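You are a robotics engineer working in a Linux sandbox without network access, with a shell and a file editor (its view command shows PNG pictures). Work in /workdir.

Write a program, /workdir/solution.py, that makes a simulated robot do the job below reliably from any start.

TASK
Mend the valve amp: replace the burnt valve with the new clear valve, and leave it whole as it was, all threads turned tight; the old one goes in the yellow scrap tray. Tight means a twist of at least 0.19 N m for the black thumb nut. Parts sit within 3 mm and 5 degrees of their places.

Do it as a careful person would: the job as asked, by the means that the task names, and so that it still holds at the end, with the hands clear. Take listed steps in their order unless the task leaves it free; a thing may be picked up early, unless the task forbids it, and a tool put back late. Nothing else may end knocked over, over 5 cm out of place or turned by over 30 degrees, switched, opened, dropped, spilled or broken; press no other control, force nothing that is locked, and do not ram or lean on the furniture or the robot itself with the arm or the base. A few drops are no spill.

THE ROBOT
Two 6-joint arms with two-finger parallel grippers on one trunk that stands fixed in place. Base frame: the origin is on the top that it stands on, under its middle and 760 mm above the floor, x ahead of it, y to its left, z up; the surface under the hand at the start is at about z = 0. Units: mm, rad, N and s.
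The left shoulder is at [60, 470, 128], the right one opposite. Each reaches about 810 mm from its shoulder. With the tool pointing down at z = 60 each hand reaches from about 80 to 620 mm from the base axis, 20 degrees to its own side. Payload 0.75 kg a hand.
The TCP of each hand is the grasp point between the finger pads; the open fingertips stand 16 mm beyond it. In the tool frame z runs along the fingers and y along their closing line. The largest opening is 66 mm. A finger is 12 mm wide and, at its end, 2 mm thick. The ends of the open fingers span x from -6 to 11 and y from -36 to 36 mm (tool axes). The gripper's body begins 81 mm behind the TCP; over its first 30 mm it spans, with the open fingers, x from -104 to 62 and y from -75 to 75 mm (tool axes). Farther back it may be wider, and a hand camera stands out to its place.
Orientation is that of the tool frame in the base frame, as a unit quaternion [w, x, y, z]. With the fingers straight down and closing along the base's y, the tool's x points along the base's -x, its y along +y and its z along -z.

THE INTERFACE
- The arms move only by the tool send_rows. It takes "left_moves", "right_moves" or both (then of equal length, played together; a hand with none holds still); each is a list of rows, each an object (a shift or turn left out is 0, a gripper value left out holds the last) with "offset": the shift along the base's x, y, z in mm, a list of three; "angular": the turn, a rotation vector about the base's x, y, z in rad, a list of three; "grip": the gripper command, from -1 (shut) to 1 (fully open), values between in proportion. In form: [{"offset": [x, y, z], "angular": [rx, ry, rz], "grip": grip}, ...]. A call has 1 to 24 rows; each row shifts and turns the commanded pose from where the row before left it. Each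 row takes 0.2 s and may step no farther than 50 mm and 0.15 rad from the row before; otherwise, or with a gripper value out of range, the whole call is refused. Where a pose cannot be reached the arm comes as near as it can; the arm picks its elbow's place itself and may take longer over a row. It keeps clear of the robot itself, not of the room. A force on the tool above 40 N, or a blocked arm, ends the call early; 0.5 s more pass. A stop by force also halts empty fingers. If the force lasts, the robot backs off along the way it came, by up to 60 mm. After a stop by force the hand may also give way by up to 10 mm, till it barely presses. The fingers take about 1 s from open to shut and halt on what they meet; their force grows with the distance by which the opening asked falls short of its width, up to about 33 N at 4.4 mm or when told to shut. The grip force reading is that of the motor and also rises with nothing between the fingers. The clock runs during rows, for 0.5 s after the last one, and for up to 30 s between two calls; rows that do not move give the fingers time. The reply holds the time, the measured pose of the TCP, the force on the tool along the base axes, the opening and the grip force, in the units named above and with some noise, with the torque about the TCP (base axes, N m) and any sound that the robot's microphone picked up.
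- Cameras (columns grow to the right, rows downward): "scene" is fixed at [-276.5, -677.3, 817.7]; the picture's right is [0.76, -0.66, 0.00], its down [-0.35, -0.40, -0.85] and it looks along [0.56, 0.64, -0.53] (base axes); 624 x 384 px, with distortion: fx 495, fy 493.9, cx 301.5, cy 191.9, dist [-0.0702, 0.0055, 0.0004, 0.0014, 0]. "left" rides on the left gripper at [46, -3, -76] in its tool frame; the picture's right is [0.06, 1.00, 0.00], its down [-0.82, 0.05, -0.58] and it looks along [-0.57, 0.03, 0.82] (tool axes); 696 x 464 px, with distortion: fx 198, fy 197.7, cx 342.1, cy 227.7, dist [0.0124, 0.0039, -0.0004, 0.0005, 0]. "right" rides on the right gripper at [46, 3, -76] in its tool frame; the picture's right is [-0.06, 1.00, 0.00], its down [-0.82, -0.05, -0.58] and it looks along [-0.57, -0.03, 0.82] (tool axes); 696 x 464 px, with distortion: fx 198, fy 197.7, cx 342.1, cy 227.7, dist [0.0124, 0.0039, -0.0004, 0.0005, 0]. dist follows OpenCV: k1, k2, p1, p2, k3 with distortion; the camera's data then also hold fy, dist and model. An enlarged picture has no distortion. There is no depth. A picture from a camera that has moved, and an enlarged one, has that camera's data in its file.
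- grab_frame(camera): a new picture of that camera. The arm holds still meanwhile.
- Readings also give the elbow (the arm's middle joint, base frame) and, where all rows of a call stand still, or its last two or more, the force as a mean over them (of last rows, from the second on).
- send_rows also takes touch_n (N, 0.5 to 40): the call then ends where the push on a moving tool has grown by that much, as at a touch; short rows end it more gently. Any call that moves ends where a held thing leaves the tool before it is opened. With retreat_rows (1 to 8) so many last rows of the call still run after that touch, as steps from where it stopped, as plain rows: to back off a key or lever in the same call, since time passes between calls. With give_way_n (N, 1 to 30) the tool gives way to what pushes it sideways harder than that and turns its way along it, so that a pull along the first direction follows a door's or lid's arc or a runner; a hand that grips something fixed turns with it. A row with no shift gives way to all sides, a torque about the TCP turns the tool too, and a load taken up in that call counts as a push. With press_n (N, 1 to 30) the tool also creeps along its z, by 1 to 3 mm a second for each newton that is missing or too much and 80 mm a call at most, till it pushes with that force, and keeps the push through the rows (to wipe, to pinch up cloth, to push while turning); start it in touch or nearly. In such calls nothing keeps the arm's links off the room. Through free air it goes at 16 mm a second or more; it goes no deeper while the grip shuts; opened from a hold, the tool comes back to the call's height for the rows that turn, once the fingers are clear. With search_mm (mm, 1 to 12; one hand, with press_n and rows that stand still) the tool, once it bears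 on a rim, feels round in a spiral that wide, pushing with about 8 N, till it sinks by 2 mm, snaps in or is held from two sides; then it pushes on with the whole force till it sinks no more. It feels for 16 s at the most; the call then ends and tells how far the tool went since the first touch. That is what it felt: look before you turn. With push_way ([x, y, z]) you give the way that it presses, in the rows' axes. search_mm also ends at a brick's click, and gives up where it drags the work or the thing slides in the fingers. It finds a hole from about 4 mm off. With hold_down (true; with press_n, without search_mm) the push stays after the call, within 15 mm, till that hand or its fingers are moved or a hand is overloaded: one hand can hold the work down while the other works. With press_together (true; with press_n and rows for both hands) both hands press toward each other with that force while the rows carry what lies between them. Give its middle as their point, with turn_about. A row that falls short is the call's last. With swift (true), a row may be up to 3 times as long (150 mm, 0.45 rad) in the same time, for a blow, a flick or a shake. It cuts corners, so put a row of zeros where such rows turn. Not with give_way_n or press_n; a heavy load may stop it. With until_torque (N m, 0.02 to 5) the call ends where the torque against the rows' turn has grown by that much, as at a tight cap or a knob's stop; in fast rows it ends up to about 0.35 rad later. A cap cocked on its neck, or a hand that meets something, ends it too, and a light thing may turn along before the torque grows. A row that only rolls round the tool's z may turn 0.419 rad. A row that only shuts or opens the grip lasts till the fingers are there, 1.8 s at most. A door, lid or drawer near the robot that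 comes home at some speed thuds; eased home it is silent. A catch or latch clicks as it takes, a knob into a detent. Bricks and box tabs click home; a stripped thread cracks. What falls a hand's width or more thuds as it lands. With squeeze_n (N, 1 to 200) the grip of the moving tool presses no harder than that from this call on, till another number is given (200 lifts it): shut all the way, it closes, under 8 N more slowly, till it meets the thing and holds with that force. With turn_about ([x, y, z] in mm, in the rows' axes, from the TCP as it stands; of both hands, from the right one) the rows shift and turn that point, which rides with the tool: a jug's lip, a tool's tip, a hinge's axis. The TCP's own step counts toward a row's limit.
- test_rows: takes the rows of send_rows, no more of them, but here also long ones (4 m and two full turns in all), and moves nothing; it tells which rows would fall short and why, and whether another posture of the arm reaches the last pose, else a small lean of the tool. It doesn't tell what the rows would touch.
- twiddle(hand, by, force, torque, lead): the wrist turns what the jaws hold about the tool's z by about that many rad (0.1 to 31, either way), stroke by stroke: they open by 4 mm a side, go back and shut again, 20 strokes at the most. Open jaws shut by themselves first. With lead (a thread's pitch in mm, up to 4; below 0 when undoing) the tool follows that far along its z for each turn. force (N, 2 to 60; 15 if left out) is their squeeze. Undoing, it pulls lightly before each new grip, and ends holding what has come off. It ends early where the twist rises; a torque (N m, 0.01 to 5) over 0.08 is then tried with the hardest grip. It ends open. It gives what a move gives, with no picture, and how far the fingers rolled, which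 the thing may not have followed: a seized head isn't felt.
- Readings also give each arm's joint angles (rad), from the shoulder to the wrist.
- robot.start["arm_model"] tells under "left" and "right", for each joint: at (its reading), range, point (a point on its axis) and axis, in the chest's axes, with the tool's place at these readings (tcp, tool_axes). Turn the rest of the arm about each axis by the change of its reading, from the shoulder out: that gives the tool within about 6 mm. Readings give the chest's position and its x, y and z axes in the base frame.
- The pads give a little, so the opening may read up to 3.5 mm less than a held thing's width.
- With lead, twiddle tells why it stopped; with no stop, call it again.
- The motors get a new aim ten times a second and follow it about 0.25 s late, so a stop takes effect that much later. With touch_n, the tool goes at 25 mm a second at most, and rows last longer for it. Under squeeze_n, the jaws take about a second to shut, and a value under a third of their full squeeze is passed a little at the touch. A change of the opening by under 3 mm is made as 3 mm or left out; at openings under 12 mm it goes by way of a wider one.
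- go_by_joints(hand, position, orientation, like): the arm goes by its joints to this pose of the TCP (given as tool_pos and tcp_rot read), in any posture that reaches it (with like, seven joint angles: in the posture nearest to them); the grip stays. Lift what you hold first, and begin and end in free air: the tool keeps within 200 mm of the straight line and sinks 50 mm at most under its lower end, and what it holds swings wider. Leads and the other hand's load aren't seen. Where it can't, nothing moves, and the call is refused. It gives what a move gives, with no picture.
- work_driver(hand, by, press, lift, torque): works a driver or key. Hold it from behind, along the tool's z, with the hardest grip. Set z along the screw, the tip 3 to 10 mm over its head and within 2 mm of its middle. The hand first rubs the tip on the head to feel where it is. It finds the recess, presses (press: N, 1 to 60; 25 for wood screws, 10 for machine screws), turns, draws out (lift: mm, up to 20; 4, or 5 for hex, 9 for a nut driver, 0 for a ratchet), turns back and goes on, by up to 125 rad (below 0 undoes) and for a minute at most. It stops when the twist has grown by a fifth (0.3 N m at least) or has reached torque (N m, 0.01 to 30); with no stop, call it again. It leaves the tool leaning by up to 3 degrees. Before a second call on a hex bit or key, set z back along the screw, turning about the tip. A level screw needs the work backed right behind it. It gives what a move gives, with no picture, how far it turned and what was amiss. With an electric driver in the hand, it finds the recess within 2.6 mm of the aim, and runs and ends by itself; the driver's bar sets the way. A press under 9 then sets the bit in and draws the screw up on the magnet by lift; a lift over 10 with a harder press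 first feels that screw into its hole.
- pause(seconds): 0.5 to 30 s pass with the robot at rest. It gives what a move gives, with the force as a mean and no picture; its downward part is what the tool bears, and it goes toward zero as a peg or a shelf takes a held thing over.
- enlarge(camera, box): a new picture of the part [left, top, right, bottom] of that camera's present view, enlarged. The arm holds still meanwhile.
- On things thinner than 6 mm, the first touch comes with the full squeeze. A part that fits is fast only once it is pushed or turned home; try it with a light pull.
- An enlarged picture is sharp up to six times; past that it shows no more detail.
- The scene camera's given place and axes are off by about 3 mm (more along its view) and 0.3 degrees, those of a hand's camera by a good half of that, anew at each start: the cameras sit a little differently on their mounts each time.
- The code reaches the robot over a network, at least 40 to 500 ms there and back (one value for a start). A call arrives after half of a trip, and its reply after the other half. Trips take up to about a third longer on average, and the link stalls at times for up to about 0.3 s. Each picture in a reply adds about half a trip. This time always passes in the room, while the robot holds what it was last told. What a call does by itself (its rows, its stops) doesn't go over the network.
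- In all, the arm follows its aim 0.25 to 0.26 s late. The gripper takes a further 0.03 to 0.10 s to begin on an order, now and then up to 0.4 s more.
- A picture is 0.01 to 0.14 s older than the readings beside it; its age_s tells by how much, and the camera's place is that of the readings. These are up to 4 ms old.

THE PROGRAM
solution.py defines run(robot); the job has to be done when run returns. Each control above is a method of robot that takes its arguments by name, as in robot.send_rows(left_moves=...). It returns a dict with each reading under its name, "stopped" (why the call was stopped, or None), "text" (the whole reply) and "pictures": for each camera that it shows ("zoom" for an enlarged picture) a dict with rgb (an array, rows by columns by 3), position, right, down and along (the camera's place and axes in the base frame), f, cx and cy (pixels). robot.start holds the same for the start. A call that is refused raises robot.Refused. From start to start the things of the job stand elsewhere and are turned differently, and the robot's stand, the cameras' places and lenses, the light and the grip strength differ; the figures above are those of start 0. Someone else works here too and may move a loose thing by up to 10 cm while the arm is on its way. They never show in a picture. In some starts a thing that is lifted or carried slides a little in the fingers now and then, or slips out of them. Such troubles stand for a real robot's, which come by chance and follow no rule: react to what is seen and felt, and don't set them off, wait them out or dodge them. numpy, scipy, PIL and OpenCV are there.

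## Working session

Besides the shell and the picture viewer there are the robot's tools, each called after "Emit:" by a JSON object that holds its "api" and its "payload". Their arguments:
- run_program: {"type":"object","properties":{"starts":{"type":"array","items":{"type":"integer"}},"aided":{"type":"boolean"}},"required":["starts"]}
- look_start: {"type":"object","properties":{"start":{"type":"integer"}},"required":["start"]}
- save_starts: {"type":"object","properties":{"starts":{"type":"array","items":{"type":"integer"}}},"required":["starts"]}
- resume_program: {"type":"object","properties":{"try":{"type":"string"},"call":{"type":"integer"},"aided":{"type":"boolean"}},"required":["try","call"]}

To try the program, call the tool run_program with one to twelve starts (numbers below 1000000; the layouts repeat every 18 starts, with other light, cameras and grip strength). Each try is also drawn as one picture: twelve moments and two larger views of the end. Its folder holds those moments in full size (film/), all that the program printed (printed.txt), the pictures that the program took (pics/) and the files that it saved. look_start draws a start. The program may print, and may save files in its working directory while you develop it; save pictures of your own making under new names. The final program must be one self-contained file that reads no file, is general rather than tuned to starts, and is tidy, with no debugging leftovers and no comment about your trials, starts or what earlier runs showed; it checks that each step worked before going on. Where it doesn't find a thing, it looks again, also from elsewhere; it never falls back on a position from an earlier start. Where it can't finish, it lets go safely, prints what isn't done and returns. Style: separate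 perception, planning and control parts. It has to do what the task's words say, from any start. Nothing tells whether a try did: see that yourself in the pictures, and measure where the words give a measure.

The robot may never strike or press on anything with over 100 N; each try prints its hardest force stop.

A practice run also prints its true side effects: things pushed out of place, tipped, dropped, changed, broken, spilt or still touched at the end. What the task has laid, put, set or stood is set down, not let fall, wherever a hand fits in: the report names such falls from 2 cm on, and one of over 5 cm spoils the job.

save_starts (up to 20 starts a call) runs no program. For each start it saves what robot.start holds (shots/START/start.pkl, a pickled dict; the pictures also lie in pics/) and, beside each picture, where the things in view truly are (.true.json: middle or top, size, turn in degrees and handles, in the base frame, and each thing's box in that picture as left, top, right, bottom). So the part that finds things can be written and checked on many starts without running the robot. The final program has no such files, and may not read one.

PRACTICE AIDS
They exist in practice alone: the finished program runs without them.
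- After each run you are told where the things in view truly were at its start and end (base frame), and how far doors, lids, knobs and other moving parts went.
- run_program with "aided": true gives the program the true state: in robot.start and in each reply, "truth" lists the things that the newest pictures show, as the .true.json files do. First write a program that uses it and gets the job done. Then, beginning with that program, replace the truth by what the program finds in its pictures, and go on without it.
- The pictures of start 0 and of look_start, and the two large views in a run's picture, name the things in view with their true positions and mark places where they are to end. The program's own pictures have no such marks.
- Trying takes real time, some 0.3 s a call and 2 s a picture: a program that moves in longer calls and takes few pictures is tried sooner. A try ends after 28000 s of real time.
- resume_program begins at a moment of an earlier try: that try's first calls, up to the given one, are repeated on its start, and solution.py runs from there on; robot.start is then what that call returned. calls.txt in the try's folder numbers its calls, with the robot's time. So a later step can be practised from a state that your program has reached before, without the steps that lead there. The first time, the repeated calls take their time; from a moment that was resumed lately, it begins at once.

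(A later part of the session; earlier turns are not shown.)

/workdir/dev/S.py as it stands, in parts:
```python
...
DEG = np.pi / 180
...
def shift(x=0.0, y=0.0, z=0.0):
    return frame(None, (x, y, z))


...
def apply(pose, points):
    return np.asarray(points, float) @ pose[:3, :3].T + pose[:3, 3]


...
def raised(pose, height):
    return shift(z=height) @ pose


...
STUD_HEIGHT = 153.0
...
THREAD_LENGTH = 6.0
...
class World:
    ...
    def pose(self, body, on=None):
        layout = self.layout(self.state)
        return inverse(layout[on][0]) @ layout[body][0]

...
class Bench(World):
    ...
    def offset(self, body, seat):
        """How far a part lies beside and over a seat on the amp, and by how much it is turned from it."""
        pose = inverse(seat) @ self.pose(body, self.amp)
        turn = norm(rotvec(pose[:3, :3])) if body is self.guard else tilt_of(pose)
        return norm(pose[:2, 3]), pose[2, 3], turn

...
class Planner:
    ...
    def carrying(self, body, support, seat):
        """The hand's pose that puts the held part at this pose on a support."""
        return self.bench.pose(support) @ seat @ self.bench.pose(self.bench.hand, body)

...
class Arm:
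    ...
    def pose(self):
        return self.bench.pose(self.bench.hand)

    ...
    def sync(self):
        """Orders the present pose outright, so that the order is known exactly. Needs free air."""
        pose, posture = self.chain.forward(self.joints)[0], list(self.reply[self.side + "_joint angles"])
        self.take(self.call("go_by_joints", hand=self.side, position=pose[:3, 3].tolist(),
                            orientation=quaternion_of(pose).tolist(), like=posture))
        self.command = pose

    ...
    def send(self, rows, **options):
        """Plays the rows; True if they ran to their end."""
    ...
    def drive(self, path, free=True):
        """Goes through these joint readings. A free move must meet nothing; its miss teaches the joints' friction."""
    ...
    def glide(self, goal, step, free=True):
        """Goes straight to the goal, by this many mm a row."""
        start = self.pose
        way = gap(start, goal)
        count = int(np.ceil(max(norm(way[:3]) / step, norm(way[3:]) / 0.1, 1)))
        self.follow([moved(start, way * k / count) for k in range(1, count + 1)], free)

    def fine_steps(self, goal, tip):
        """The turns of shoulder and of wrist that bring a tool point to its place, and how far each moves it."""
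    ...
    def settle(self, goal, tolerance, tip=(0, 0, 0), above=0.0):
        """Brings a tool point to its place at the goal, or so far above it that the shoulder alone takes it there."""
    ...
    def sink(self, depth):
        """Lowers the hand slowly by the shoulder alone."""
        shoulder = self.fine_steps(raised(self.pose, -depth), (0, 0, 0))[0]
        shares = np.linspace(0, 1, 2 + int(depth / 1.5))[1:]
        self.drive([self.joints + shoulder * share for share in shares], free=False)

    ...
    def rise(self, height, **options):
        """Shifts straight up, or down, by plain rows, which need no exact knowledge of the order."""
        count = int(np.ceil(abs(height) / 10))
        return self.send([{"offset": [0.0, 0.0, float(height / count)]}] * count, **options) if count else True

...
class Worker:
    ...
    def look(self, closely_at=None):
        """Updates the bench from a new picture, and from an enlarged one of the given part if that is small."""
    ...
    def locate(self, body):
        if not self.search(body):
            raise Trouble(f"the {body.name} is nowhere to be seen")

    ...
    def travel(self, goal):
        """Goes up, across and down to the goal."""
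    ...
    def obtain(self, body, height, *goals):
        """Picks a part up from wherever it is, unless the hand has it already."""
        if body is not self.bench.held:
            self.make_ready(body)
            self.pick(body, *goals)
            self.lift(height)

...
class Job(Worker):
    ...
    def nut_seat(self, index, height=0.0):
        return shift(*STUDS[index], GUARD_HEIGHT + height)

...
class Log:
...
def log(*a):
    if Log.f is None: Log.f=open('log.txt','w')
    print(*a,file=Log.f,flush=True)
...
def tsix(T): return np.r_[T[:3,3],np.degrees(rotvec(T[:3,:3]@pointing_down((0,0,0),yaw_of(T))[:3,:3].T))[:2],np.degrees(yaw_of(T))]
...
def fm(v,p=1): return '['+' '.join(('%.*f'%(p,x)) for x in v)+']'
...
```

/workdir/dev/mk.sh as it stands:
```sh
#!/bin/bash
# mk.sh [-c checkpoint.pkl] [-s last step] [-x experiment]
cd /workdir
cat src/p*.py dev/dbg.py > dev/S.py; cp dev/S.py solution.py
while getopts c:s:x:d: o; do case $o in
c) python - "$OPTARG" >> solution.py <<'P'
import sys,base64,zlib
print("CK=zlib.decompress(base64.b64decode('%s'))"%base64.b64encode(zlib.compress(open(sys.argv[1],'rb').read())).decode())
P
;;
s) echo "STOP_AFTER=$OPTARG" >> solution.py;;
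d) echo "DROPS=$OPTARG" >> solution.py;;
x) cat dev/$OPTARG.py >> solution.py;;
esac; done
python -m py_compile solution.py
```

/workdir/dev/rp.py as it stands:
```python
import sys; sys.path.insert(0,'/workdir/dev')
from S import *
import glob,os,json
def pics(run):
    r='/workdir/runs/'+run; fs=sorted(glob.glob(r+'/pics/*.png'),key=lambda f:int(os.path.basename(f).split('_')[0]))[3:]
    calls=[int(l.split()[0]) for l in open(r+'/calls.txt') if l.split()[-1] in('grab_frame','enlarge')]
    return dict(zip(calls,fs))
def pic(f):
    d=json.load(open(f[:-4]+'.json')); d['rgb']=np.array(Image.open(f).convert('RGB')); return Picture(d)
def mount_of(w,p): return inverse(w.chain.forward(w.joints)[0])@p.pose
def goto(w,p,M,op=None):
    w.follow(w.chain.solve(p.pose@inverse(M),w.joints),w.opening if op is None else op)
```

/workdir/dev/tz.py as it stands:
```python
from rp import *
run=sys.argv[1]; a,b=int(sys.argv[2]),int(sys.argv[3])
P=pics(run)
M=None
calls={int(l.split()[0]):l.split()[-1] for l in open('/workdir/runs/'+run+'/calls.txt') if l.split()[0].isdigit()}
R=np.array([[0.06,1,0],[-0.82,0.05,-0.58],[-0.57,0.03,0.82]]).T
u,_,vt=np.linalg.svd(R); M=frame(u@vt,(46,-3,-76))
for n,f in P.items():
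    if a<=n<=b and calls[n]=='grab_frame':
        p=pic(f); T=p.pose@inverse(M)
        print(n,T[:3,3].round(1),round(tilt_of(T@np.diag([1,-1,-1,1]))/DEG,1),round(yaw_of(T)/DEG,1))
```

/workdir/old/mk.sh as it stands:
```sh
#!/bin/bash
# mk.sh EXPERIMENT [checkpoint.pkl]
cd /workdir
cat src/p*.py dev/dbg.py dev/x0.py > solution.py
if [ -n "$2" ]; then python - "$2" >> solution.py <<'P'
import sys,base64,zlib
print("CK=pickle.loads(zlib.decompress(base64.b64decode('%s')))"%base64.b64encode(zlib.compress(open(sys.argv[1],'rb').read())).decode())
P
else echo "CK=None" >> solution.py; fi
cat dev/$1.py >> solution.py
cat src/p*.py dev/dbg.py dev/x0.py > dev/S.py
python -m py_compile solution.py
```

```bash
cd /workdir && grep -h "search_mm" runs/01*/log.txt runs/009*/log.txt runs/01*/printed.txt 2>/dev/null | cut -c1-330 | head -24; grep -A14 "TRY both2.5 2.0 225" runs/093_start247/log.txt | cut -c1-200;  grep -B8 "RES" runs/093_start247/log.txt | grep -E "^#[0-9]+ 2[0-9]r|RES|lag" | cut -c1-170 | head -60
```

```text
** TRY both2.5 2.0 225
#568 2r [-4.5 5.5 -7.3] 0.00 t 768.0 p [238.3 59.6 190.3] J6 0.084 F [2.9 -5.5 1.9] T [0.03 0.07 -0.07] op 22.4 19.3  
      lag [6 -35 5 -4 -2 4]
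#569 look board:22/0.95 amp:45/0.98 guard:171/1.00 nut0:41/0.98 | hand [-26.8 -93.9 178.4 -0.1 0.2 -59.9] corr [-0.0 -0.0 -0.2 0.0 -0.0 0.0] | held [-26.9 -93.7 159.2 -0.1 0.1 -29.9] grip [0.1 -0.1 19
   T black thumb nut [238.0, 56.0, 177.0] -127.0 0
#570 look board:30/0.97 amp:11/1.00 guard:117/1.00 nut0:112/0.96 | hand [-27.1 -93.7 178.2 -0.0 0.2 -60.0] corr [-0.3 0.1 -0.1 0.1 -0.0 -0.1] | held [-27.2 -93.5 159.3 -0.0 0.1 -30.1] grip [0.1 -0.2 1
   T black thumb nut [238.0, 56.0, 177.0] -127.0 0
#571 2r [2.7 1.5 -2.1] 0.00 t 769.7 p [237.5 60.0 187.4] J6 0.084 F [2.2 -6.4 1.0] T [0.04 0.05 0.04] op 22.4 18.6  
      lag [-3 -39 9 -2 -9 2]
#572 2r [1.3 -3.2 -2.3] 0.00 t 770.7 p [239.0 60.1 187.9] J6 0.087 F [-1.3 2.9 -2.1] T [-0.08 0.04 0.02] op 22.4 19.1  
      lag [-0 -24 -4 -0 -6 3]
   settled [0.0 -0.4 -4.0 0.2 0.6 -0.1] beside 0.33 sag [0 -25 -4 1 -4 1] play [6 12 11 3 2 3]
   offset nut0 1.7 10.0 0.6
#573 7r [0.2 -1.7 -13.8] -0.00 t 772.8 p [239.6 59.6 183.3] J6 0.087 F [-2.3 5.1 3.9] T [0.18 0.04 -0.02] op 22.4 19.0  
      lag [1 -7 1 1 -10 2]
      lag [1 6 -9 0 -5 2]
#328 24r [-1.0 0.1 0.8] 0.00 t 463.9 p [241.9 56.8 183.4] J6 0.080 F [0.0 2.5 5.2] T [-0.08 -0.11 0.00] op 22.4 18.8  
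      lag [0 -4 3 5 -1 3]
** RES spiral2.5 [0.9 -1.4] 5.7>5.6 grip [-0.2 0.0 19.2 0.1 0.2 -30.0]
      lag [1 -2 -7 1 2 1]
#339 24r [0.6 -1.0 1.2] 0.00 t 479.0 p [242.0 59.0 183.6] J6 0.075 F [-2.3 2.0 4.2] T [-0.04 0.01 -0.05] op 22.4 18.9  
      lag [2 -9 -0 -1 -3 7]
** RES roll [1.6 -1.2] 6.2>6.0 grip [-0.2 0.0 19.2 0.1 0.2 -30.0]
      lag [1 -8 -12 -0 1 2]
** RES both2.5 [-0.1 -0.5] 1.7>- grip [-0.3 0.0 19.4 0.0 0.0 -30.0]
      lag [2 -5 -2 2 -1 -2]
#365 24r [-0.2 -1.7 1.0] 0.01 t 509.6 p [239.6 60.9 181.1] J6 0.075 F [-1.7 3.6 0.5] T [0.12 0.00 -0.06] op 22.4 18.9  
      lag [-0 -10 -7 6 -8 2]
** RES spiral4 [1.1 -1.1] 5.9>3.3 grip [-0.3 0.1 19.1 -0.2 -0.3 -30.0]
      lag [3 -4 -4 2 1 -1]
#378 24r [0.1 -0.6 0.2] 0.00 t 526.7 p [239.2 61.2 177.4] J6 0.089 F [0.5 1.4 4.4] T [0.15 0.12 0.01] op 22.4 19.2  
      lag [2 -16 -7 5 -7 -3]
** RES spiral2.5 [-0.0 -1.5] 5.2>-0.5 grip [-0.2 0.0 19.4 -0.2 -0.3 -30.0]
      lag [2 -4 -6 -1 -1 -2]
#388 24r [0.5 -0.4 0.2] 0.00 t 541.2 p [239.6 61.2 177.6] J6 0.077 F [0.9 -0.3 4.0] T [0.20 0.04 -0.07] op 22.4 18.5  
      lag [1 -14 -9 2 -3 10]
** RES roll [-0.4 -0.8] 5.1>-0.2 grip [-0.1 -0.0 19.6 0.0 -0.0 -30.0]
      lag [1 -6 -9 1 1 -3]
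** RES both2.5 [-0.4 -0.5] 3.9>- grip [-0.0 -0.1 19.3 -0.0 -0.0 -30.0]
      lag [0 -12 -8 1 -0 -1]
** RES spiral4 [-0.8 -0.6] 1.8>- grip [-0.0 -0.1 19.2 -0.0 -0.1 -30.0]
      lag [-3 -11 -7 -1 1 -3]
** RES spiral2.5 [-0.0 0.4] 2.0>- grip [-0.1 -0.1 19.5 0.1 0.1 -30.0]
      lag [-2 -2 -12 1 6 -3]
#426 24r [0.3 -0.5 0.1] 0.01 t 583.1 p [239.8 60.9 179.4] J6 0.075 F [-0.9 2.1 -1.1] T [-0.02 0.02 -0.01] op 22.4 18.6  
      lag [-4 -14 -7 0 -1 2]
** RES roll [0.4 0.8] 5.1>1.2 grip [-0.1 -0.1 19.5 0.1 0.2 -30.0]
      lag [-3 -5 -8 -1 -1 -1]
#439 24r [-0.7 0.0 -0.2] 0.01 t 600.4 p [239.5 61.6 179.5] J6 0.082 F [-0.4 2.4 -3.2] T [-0.13 -0.09 -0.01] op 22.4 19.0  
      lag [-6 -11 -11 4 3 5]
** RES both2.5 [0.5 1.1] 4.8>1.0 grip [-0.2 0.0 20.1 0.1 0.2 -30.0]
      lag [-3 -12 -5 -2 -0 -0]
** RES spiral4 [-0.2 0.3] 2.6>- grip [0.0 -0.1 19.4 0.2 0.3 -30.0]
      lag [-3 -4 -6 -0 3 -1]
#458 24r [-0.6 -1.4 0.8] 0.00 t 624.0 p [240.1 55.7 183.8] J6 0.080 F [0.0 -2.0 5.0] T [-0.04 -0.02 0.00] op 22.4 18.9  
      lag [-6 -9 -1 5 2 -2]
** RES spiral2.5 [0.4 -3.3] 5.7>5.8 grip [-0.0 -0.1 19.3 0.1 0.2 -30.0]
      lag [-2 -0 -7 0 -6 -0]
#471 24r [0.0 -0.2 0.7] 0.00 t 641.7 p [241.9 57.2 183.4] J6 0.073 F [-0.3 3.1 5.2] T [0.10 0.01 -0.11] op 22.4 18.8  
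      lag [-2 -9 2 -2 -7 10]
** RES roll [1.2 -1.7] 5.7>5.2 grip [0.0 -0.1 19.3 0.2 0.3 -30.0]
      lag [-1 -4 -2 2 -0 -0]
#484 24r [-0.2 -0.4 0.8] 0.00 t 658.7 p [240.5 57.5 183.7] J6 0.075 F [-2.1 3.0 4.1] T [-0.02 -0.05 -0.07] op 22.4 19.0  
      lag [-4 -5 -3 7 5 11]
** RES both2.5 [0.8 -2.7] 5.8>5.9 grip [0.0 -0.1 19.2 0.1 0.1 -30.0]
      lag [2 -9 -11 -3 -1 3]
** RES spiral4 [-0.4 -0.5] 1.5>- grip [0.0 -0.1 19.4 0.0 0.0 -30.0]
      lag [1 -4 -5 -1 -0 0]
#509 24r [-0.1 -1.1 0.6] 0.00 t 687.5 p [243.0 57.6 183.7] J6 0.077 F [1.5 -1.9 8.1] T [-0.05 -0.06 -0.02] op 22.4 19.1  
      lag [-1 -7 -3 6 10 3]
** RES spiral2.5 [1.5 -0.4] 5.6>5.9 grip [0.1 -0.2 19.2 -0.0 0.0 -30.0]
      lag [-1 -3 -6 -1 -0 2]
#518 24r [0.2 -0.5 0.6] 0.00 t 700.7 p [242.4 60.3 183.6] J6 0.079 F [-0.5 0.4 7.7] T [0.02 0.03 -0.09] op 22.4 19.2  
      lag [-1 -9 2 -1 -4 6]
** RES roll [1.6 0.8] 5.6>5.6 grip [0.1 -0.1 19.1 0.0 0.1 -30.0]
```

```bash
cd /workdir && cat > dev/x7.py <<'E'
def stir(arm,centre,depth,radius,tip,roll,n=8):
    down=sum(arm.fine_steps(raised(centre,-depth),tip)[::2])
    side=np.array([arm.fine_steps(shift(*v)@arm.pose,tip)[2] for v in np.eye(3)[:2]])
    path=[]
    for k in range(n+1):
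        a=2*np.pi*k/n
        path.append(arm.joints+down+radius*np.array([np.cos(a),np.sin(a)])@side+np.eye(6)[5]*roll*(-1)**k)
    path.append(arm.joints+down)
    arm.drive(path,free=False)
VARIANTS={'A':(3.5,(0,2,2.7,3.3,4,4.6),0.06),'B':(2.5,(1,2,2.5,3,3.5,4),0.06),'search':None}
def EXPERIMENT(job):
    Log.save=False
    arm,bench=job.arm,job.bench; index=Log.first-9; nut=bench.nuts[index]
    job.locate(nut); seat=job.nut_seat(index,THREAD_LENGTH); job.obtain(nut,5)
    seat=job.planner.seat(nut,bench.amp,seat); depth=STUD_HEIGHT-seat[2,3]; body=nut
    aim=lambda h,n=(0,0): job.planner.carrying(body,bench.amp,shift(*n,h)@seat)
    job.travel(aim(depth+25)); job.look(body)
    res={k:[] for k in VARIANTS}
    for mag,ang in [(1.2,0),(1.5,180),(2.2,90),(1.0,270),(2.2,45),(1.8,225),(2.2,135),(1.8,315)]:
      for name,v in VARIANTS.items():
        nudge=mag*np.cos(ang*DEG),mag*np.sin(ang*DEG)
        log('** TRY',name,mag,ang)
        arm.glide(aim(depth+6,nudge),6); job.look(body)
        tip=apply(bench.pose(body,bench.hand),(0,0,0))
        arm.settle(aim(depth,nudge),0.35,tip,above=4)
        arm.sink(bench.offset(body,seat)[1]-depth+5)
        hs=[bench.offset(body,seat)[1]]; p=bench.pose(body,bench.amp)[:2,3]-seat[:2,3]; centre=arm.pose; searched=False
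        if v:
            for radius in v[1]:
                if hs[-1]<depth-2: break
                stir(arm,centre,v[0],radius,tip,v[2]); hs.append(bench.offset(body,seat)[1])
        elif hs[-1]>depth-2:
            arm.send([{}],press_n=6,search_mm=3); log(arm.reply['text'][:400].replace('\n',' ')); hs.append(bench.offset(body,seat)[1]); searched=True
        job.look(); height=bench.offset(body,seat)[1]
        res[name].append('%s %s'%(fm(p),'>'.join('%.1f'%h for h in hs)))
        log('** RES',name,res[name][-1],'grip',fm(tsix(bench.pose(bench.hand,nut))))
        if searched: arm.rise(depth+18-height); arm.sync()
        else: arm.glide(raised(arm.pose,depth+12-height),3,free=False)
        if searched: arm.glide(aim(depth+12),6)
    for k,v in res.items(): print(k,' | '.join(v))
E
sed -i 's/arm.rise(depth+18-height); arm.sync()/arm.rise(depth+40-height); arm.sync()/' dev/x7.py
bash dev/mk.sh -c runs/092_start247/ck300.pkl -x x7
```

```text
(no output)
```

Emit:
{"api": "resume_program", "payload": {"try": "092_start247", "call": 300, "aided": true}}

```text
start 247: the program ran to its end; ended at 909 s after 344 calls; force stops 0; side effects: amp nut1 is still touched; picture: runs/094_start247/film.png
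truly, at the start (base frame, mm): red valve amp middle [258.0, 150.0, 88.0], turned -90.0 degrees; steel valve guard middle [240.0, 150.0, 146.0], turned -90.0 degrees; clear valve middle [240.0, 186.0, 103.0], turned -90.0 degrees; clear valve middle [220.0, -35.0, 54.0], turned -90.0 degrees; black thumb nut middle [240.0, 242.0, 158.0], turned -90.0 degrees; black thumb nut middle [240.0, 58.0, 158.0], turned -90.0 degrees; burnt valve middle [240.0, 114.0, 103.0], turned -90.0 degrees; amp scrap top [309.0, -82.0, 15.0], turned -90.0 degrees; music box lid middle [268.0, -630.0, 80.0], turned to -0.0 degrees (shut 0.0, open 100.0); coffee mill crank middle [490.0, -383.0, 101.0], turned to 0.0 degrees (shut 0.0, open 360.0); coffee bean jar middle [470.0, -470.0, 50.0], turned -90.0 degrees; valve amp leaflet middle [464.0, 356.0, 133.0], turned -90.0 degrees; music box crank middle [280.0, -657.0, 40.0], turned to 0.0 degrees (shut 0.0, open 360.0); music box middle [270.0, -630.0, 38.0], turned -90.0 degrees; coffee pot middle [270.0, -263.0, 45.0], turned 90.0 degrees; soda stand head middle [530.0, 70.0, 385.0], slid to 0.0 (shut 0.0, open 150.0)
truly, at the end (base frame, mm): red valve amp middle [256.0, 149.0, 88.0], turned -90.0 degrees; steel valve guard middle [239.0, 149.0, 146.0], turned -90.0 degrees; clear valve middle [238.0, 185.0, 103.0], turned -90.0 degrees; clear valve middle [238.0, 113.0, 103.0], turned -90.0 degrees; black thumb nut middle [274.0, 419.0, 17.0], turned -116.0 degrees; black thumb nut middle [237.0, 61.0, 183.0], turned -128.0 degrees; burnt valve middle [309.0, -78.0, 31.0], turned -173.0 degrees; amp scrap top [309.0, -83.0, 15.0], turned -90.0 degrees; repair work board middle [265.0, 149.0, 13.0], turned -90.0 degrees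; yellow scrap tray middle [309.0, -83.0, 22.0], turned -90.0 degrees; music box lid middle [268.0, -630.0, 80.0], turned to -0.0 degrees (shut 0.0, open 100.0); coffee mill crank middle [490.0, -383.0, 101.0], turned to 0.0 degrees (shut 0.0, open 360.0); soda bottle middle [520.0, -60.0, 98.0], turned 90.0 degrees; coffee bean jar middle [470.0, -470.0, 50.0], turned -90.0 degrees; music box crank middle [280.0, -657.0, 40.0], turned to 0.0 degrees (shut 0.0, open 360.0); music box middle [270.0, -630.0, 38.0], turned -90.0 degrees
truly, parts that move: music box lid turns from 0 (shut) to 100 (open) degrees: -0 at the start, -0 to -0 on the way, -0 at the end; coffee mill crank turns from 0 (shut) to 360 (open) degrees: 0 at the start, 0 to 0 on the way, 0 at the end; music box crank turns from 0 (shut) to 360 (open) degrees: 0 at the start, 0 to 0 on the way, 0 at the end; soda stand head slides from 0 (shut) to 150 (open) mm: 0 at the start, 0 to 0 on the way, 0 at the end; soda siphon stand gas button slides from 0 (shut) to 6 (open) mm: -0 at the start, -0 to -0 on the way, -0 at the end
A [1.5 -1.1] 4.8>4.8>5.0>1.8 | [-1.5 -0.5] 4.9>1.2 | [1.0 0.6] 6.1>6.1>6.1>6.0>5.3>1.2 | [0.1 -1.7] 5.8>5.8>5.8>-0.3 | [1.8 2.8] 5.7>5.7>5.8>6.1>4.4>2.4 | [-0.1 -3.9] 5.4>5.3>5.2>5.3>5.3>5.0>5.3 | [-1.3 0.4] 1.3 | [2.0 -1.6] 5.7>5.7>5.6>5.6>5.7>5.0>0.8
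B [1.7 -2.2] 5.3>5.4>5.4>4.7>3.3 | [-1.8 0.4] 2.2 | [-0.0 3.0] 5.5>5.9>5.1>4.1>2.9 | [-0.2 0.1] -0.1 | [2.7 0.5] 5.6>5.6>5.8>5.7>5.7>5.7>5.8 | [-1.0 -2.1] 5.7>5.5>5.6>5.6>5.4>5.4>5.7 | [-0.4 -0.5] 1.3 | [1.8 -1.4] 5.5>5.7>5.8>5.7>5.8>5.8>5.0
search [1.0 -1.3] 5.7>-0.5 | [-0.2 -0.9] 5.2>-0.3 | [-0.1 1.9] 5.6>-0.4 | [0.8 -1.1] 6.2>-0.1 | [2.3 0.6] 5.8>-0.3 | [-0.7 -0.8] 3.4 | [-0.4 0.3] -0.6 | [1.4 -1.7] 5.6>-0.3
```

```bash
cd /workdir; grep -A9 "search_mm" runs/094_start247/log.txt | grep -v "  T \|offset" | cut -c1-420 | head -70
```

```text
#356 1r [0.0 0.0 0.0] 0.00 press_n=6 search_mm=3 t 504.1 p [240.1 60.8 178.2] J6 0.072 F [0.3 0.6 2.3] T [0.00 -0.09 -0.01] op 22.4 18.7 STOP stopped in row 1 (left hand): it sank and bears again, or is held from two sides; the commanded pose is now th {'the left tool went since the first touch': [-1.4, 0.8, -6.1]}
      lag [0 0 0 0 0 0]
t: 504.1 left_tool_pos: [240.1, 60.8, 178.2] left_tcp_rot: [-0.018, 0.509, 0.861, -0.008] left_wrist_force: [0.3, 0.6, 2.3] left_mean force: [-0.85, 0.91, 7.89] left_torque: [0.0, -0.09, -0.01] left_opening: 22.4 left_grip_force: 18.7 left_joint angles: [1.141, 0.323, 0.0, 1.3, 0.033, 1.539, 0.072] left_elbow: [122.9, 332.1, 393.8] right_tool_pos: [299.7, -469.8, 323.5] right_tcp_rot: [-0.01, 0.0,
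#357 look board:20/1.00 amp:46/0.98 guard:167/1.00 nut0:39/0.79 | hand [-24.9 -93.0 166.4 0.0 0.1 -60.4] corr [0.2 -0.1 0.1 0.0 -0.1 0.0] | held [-25.1 -92.3 146.4 0.1 0.1 -30.1] grip [0.5 -0.4 20.1 -0.1 -0.1 -30.3]
** RES search [1.0 -1.3] 5.7>-0.5 grip [0.5 -0.4 20.1 -0.1 -0.1 -30.3]
#358 5r [0.0 0.0 46.6] 0.00 t 506.4 p [239.4 60.6 218.8] J6 0.072 F [0.1 2.0 -2.2] T [-0.03 0.00 -0.07] op 22.4 19.3  
      lag [-2 -2 -17 1 14 6]
--
#392 1r [0.0 0.0 0.0] 0.00 press_n=6 search_mm=3 t 545.3 p [238.7 60.8 178.3] J6 0.075 F [-0.7 0.7 1.4] T [-0.09 0.05 -0.04] op 22.4 18.9 STOP stopped in row 1 (left hand): it sank and bears again, or is held from two sides; the commanded pose is now th {'the left tool went since the first touch': [0.0, 0.7, -5.6]}
      lag [0 0 0 0 0 0]
t: 545.3 left_tool_pos: [238.7, 60.8, 178.3] left_tcp_rot: [-0.027, 0.509, 0.861, 0.0] left_wrist_force: [-0.7, 0.7, 1.4] left_mean force: [-0.61, 2.4, 7.67] left_torque: [-0.09, 0.05, -0.04] left_opening: 22.4 left_grip_force: 18.9 left_joint angles: [1.145, 0.337, 0.0, 1.278, 0.031, 1.571, 0.075] left_elbow: [123.9, 327.8, 391.0] right_tool_pos: [299.7, -469.8, 323.5] right_tcp_rot: [-0.01, 0.0,
#393 look board:18/1.00 amp:47/0.96 guard:167/1.00 nut0:39/0.77 | hand [-25.0 -93.1 166.5 1.3 0.5 -60.0] corr [0.1 0.1 0.0 -0.0 0.1 0.2] | held [-25.4 -92.0 146.6 0.5 0.1 -29.8] grip [0.8 -0.6 19.9 0.4 0.9 -30.3]
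** RES search [-0.2 -0.9] 5.2>-0.3 grip [0.8 -0.6 19.9 0.4 0.9 -30.3]
#394 5r [0.0 0.0 46.4] 0.00 t 547.6 p [238.8 60.7 224.2] J6 0.075 F [-2.6 5.1 -3.4] T [-0.02 -0.07 -0.02] op 22.4 19.4  
      lag [1 -1 -1 -3 1 6]
--
#435 1r [0.0 0.0 0.0] 0.00 press_n=6 search_mm=3 t 607.1 p [238.6 61.0 178.5] J6 0.066 F [1.0 0.1 1.1] T [-0.01 -0.09 -0.01] op 22.4 18.9 STOP stopped in row 1 (left hand): it sank and bears again, or is held from two sides; the commanded pose is now th {'the left tool went since the first touch': [-0.3, -1.9, -6.0]}
      lag [0 0 0 0 0 0]
t: 607.1 left_tool_pos: [238.6, 61.0, 178.5] left_tcp_rot: [-0.034, 0.511, 0.859, 0.001] left_wrist_force: [1.0, 0.1, 1.1] left_mean force: [-0.53, 0.79, 7.39] left_torque: [-0.01, -0.09, -0.01] left_opening: 22.4 left_grip_force: 18.9 left_joint angles: [1.143, 0.347, 0.0, 1.265, 0.037, 1.588, 0.066] left_elbow: [126.1, 326.0, 390.1] right_tool_pos: [299.7, -469.8, 323.5] right_tcp_rot: [-0.01, 0
#436 look board:18/1.00 amp:48/0.90 guard:166/1.00 nut0:40/0.85 | hand [-24.6 -93.2 166.5 1.8 1.2 -60.2] corr [0.1 -0.0 0.0 0.1 0.0 0.1] | held [-25.2 -92.1 146.4 0.0 0.2 -30.0] grip [1.0 -0.7 20.1 0.9 1.7 -30.3]
** RES search [-0.1 1.9] 5.6>-0.4 grip [1.0 -0.7 20.1 0.9 1.7 -30.3]
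#437 5r [0.0 0.0 46.6] 0.00 t 609.0 p [238.4 60.7 223.0] J6 0.068 F [-1.6 4.5 -2.9] T [-0.06 -0.01 -0.05] op 22.4 18.5  
      lag [-1 -2 -4 1 3 6]
--
#474 1r [0.0 0.0 0.0] 0.00 press_n=6 search_mm=3 t 657.3 p [238.7 60.2 178.5] J6 0.063 F [-1.5 2.2 -4.1] T [-0.04 -0.10 -0.02] op 22.4 18.6 STOP stopped in row 1 (left hand): it sank and bears again, or is held from two sides; the commanded pose is now th {'the left tool went since the first touch': [-0.9, 1.0, -6.1]}
      lag [0 0 0 0 0 0]
t: 657.3 left_tool_pos: [238.7, 60.2, 178.5] left_tcp_rot: [-0.047, 0.513, 0.857, 0.009] left_wrist_force: [-1.5, 2.2, -4.1] left_mean force: [-0.12, 0.04, 8.01] left_torque: [-0.04, -0.1, -0.02] left_opening: 22.4 left_grip_force: 18.6 left_joint angles: [1.143, 0.374, 0.0, 1.225, 0.038, 1.632, 0.063] left_elbow: [127.9, 320.1, 386.0] right_tool_pos: [299.7, -469.8, 323.5] right_tcp_rot: [-0.01, 
#475 look board:16/1.00 amp:50/0.90 guard:168/1.00 nut0:41/0.90 | hand [-24.2 -93.9 166.5 3.4 2.0 -60.4] corr [0.0 0.1 0.0 0.0 0.0 0.0] | held [-25.2 -92.0 146.7 0.2 0.2 -30.1] grip [1.8 -1.1 19.8 1.8 3.2 -30.3]
** RES search [0.8 -1.1] 6.2>-0.1 grip [1.8 -1.1 19.8 1.8 3.2 -30.3]
#476 5r [0.0 0.0 46.3] 0.00 t 659.2 p [238.4 60.3 226.6] J6 0.063 F [-2.6 5.7 -3.1] T [-0.02 -0.01 -0.03] op 22.4 18.5  
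      lag [-1 -0 7 0 -6 6]
--
#522 1r [0.0 0.0 0.0] 0.00 press_n=6 search_mm=3 t 737.2 p [238.7 60.0 178.4] J6 0.052 F [0.6 1.7 -1.1] T [-0.14 0.00 -0.07] op 22.4 18.7 STOP stopped in row 1 (left hand): it sank and bears again, or is held from two sides; the commanded pose is now th {'the left tool went since the first touch': [-2.4, -0.6, -6.2]}
      lag [0 0 0 0 0 0]
t: 737.2 left_tool_pos: [238.7, 60.0, 178.4] left_tcp_rot: [-0.055, 0.518, 0.854, 0.013] left_wrist_force: [0.6, 1.7, -1.1] left_mean force: [-0.11, 0.46, 8.19] left_torque: [-0.14, 0.0, -0.07] left_opening: 22.4 left_grip_force: 18.7 left_joint angles: [1.141, 0.386, 0.0, 1.208, 0.04, 1.653, 0.052] left_elbow: [129.9, 316.9, 384.0] right_tool_pos: [299.7, -469.8, 323.5] right_tcp_rot: [-0.01, 0.0
#523 look board:16/1.00 amp:50/0.98 guard:168/1.00 nut0:41/0.76 | hand [-24.2 -94.2 166.3 4.2 2.4 -61.0] corr [0.1 -0.1 -0.1 -0.0 -0.1 0.1] | held [-25.3 -92.1 146.5 0.5 0.5 -30.7] grip [1.8 -1.1 19.8 2.1 3.6 -30.3]
** RES search [2.3 0.6] 5.8>-0.3 grip [1.8 -1.1 19.8 2.1 3.6 -30.3]
#524 5r [0.0 0.0 46.5] 0.00 t 739.6 p [238.5 61.0 226.0] J6 0.054 F [-2.9 5.9 -3.4] T [-0.06 -0.02 0.00] op 22.4 18.8  
      lag [1 6 -5 -0 2 6]
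--
#640 1r [0.0 0.0 0.0] 0.00 press_n=6 search_mm=3 t 904.0 p [238.4 58.7 178.5] J6 0.084 F [-0.6 2.5 -3.7] T [-0.09 -0.02 -0.01] op 22.4 19.1 STOP stopped in row 1 (left hand): it sank and bears again, or is held from two sides; the commanded pose is now th {'the left tool went since the first touch': [-2.0, 1.5, -6.0]}
      lag [0 0 0 0 0 0]
t: 904.0 left_tool_pos: [238.4, 58.7, 178.5] left_tcp_rot: [-0.056, 0.505, 0.861, 0.015] left_wrist_force: [-0.6, 2.5, -3.7] left_mean force: [0.56, -0.23, 8.13] left_torque: [-0.09, -0.02, -0.01] left_opening: 22.4 left_grip_force: 19.1 left_joint angles: [1.143, 0.394, 0.0, 1.194, 0.038, 1.663, 0.084] left_elbow: [130.0, 315.0, 382.1] right_tool_pos: [299.7, -469.8, 323.6] right_tcp_rot: [-0.01,
#641 look board:16/0.94 amp:49/0.98 guard:172/1.00 nut0:41/0.78 | hand [-24.1 -94.4 166.2 4.5 2.5 -59.6] corr [0.6 0.2 0.0 0.1 -0.1 -0.0] | held [-25.2 -92.2 146.8 0.2 -0.1 -29.3] grip [2.1 -1.3 19.5 2.5 4.5 -30.3]
** RES search [1.4 -1.7] 5.6>-0.3 grip [2.1 -1.3 19.5 2.5 4.5 -30.3]
#642 5r [0.0 0.0 46.2] 0.00 t 906.4 p [238.0 59.6 222.7] J6 0.087 F [-1.6 3.8 -2.2] T [-0.04 0.00 -0.05] op 22.4 18.1  
      lag [-2 1 -9 4 3 4]
```

```bash
cd /workdir/dev && sed -n 55,82p ../runs/091_start250/calls.txt | tr '\n' ';'; echo; python tz.py 091_start250 50 100; cat ../runs/091_start250/printed.txt; sed -n 192,225p ../runs/091_start258/calls.txt | tr '\n' ';'; echo; python tz.py 091_start258 185 240;  cat ../runs/091_start258/printed.txt; cd ..; grep -l "held up" runs/0[5-9]*/printed.txt runs/0[5-9]*/log.txt
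```

```text
55 83.5 s send_rows;56 87.1 s send_rows;57 88.3 s send_rows;58 91.7 s send_rows;59 91.7 s grab_frame;60 92.9 s send_rows;61 93.8 s send_rows;62 94.8 s send_rows;63 96.8 s send_rows;64 100.3 s send_rows;65 101.5 s send_rows;66 102.9 s send_rows;67 104.1 s send_rows;68 104.1 s grab_frame;69 105.9 s send_rows;70 107.9 s send_rows;71 112.8 s send_rows;72 113.8 s send_rows;73 117.2 s send_rows;74 118.0 s go_by_joints;75 119.4 s send_rows;76 122.6 s send_rows;77 122.6 s grab_frame;78 122.9 s grab_frame;79 123.1 s enlarge;80 123.7 s enlarge;81 125.5 s send_rows;82 126.6 s send_rows;
53 [246.2  61.  173. ] 2.7 130.6
59 [245.5  60.4 173.4] 2.6 130.3
68 [245.1  60.  208.9] 2.9 97.4
77 [252.8 155.9 328.4] 2.9 2.8
78 [252.8 155.9 328.3] 2.9 2.8
85 [221.5 428.1  61.8] 2.4 -13.4
89 [221.3 425.9  30. ] 2.4 -14.2
96 [227.9 425.3  66.3] 1.2 -13.8
98 [226.8 426.5  63.9] 3.1 -13.7
Trouble: the hand was held up on its way.
Thumb nut 1 is tight at 0.36 N m.
Thumb nut 2 is tight at 0.34 N m.
The amp is mended.
192 273.4 s send_rows;193 274.5 s send_rows;194 275.5 s send_rows;195 276.5 s send_rows;196 277.4 s send_rows;197 278.4 s send_rows;198 279.3 s send_rows;199 280.3 s send_rows;200 281.4 s send_rows;201 282.7 s send_rows;202 283.7 s send_rows;203 284.6 s send_rows;204 284.7 s grab_frame;205 288.7 s send_rows;206 288.7 s grab_frame;207 293.2 s send_rows;208 293.3 s grab_frame;209 295.4 s send_rows;210 296.7 s send_rows;211 300.0 s send_rows;212 301.0 s send_rows;213 302.6 s send_rows;214 303.7 s send_rows;215 304.5 s go_by_joints;216 305.5 s send_rows;217 306.5 s send_rows;218 307.9 s send_rows;219 310.7 s send_rows;220 310.7 s grab_frame;221 310.9 s grab_frame;222 311.4 s enlarge;223 311.9 s enlarge;224 318.2 s send_rows;225 320.1 s send_rows;
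188 [246.  122.6 126.5] 2.4 -54.4
204 [243.9 122.6 172.5] 2.8 -54.4
206 [307.  -63.5 189. ] 17.1 -60.3
208 [315.2 -89.6 128.9] 18.6 -89.6
220 [250.8 159.1 338.8] 0.9 6.4
221 [250.8 159.1 338.8] 0.9 6.4
226 [227.8 -25.8 126.9] 2.8 -54.6
230 [226.1 -26.8  88.5] 1.2 -54.2
235 [225.8 -28.8 108.5] 2.3 -54.1
237 [245.2 122.5 165.9] 2.2 -53.7
240 [243.6 120.2 148.2] 2.9 -54.5
Trouble: the hand was held up on its way.
Thumb nut 1 is tight at 0.41 N m.
Thumb nut 2 is tight at 0.40 N m.
The amp is mended.
runs/064_start218/printed.txt
runs/064_start222/printed.txt
runs/068_start231/printed.txt
runs/074_start231/printed.txt
runs/086_start118/printed.txt
runs/087_start118/printed.txt
runs/091_start250/printed.txt
runs/091_start258/printed.txt
runs/074_start231/log.txt
runs/086_start118/log.txt
```

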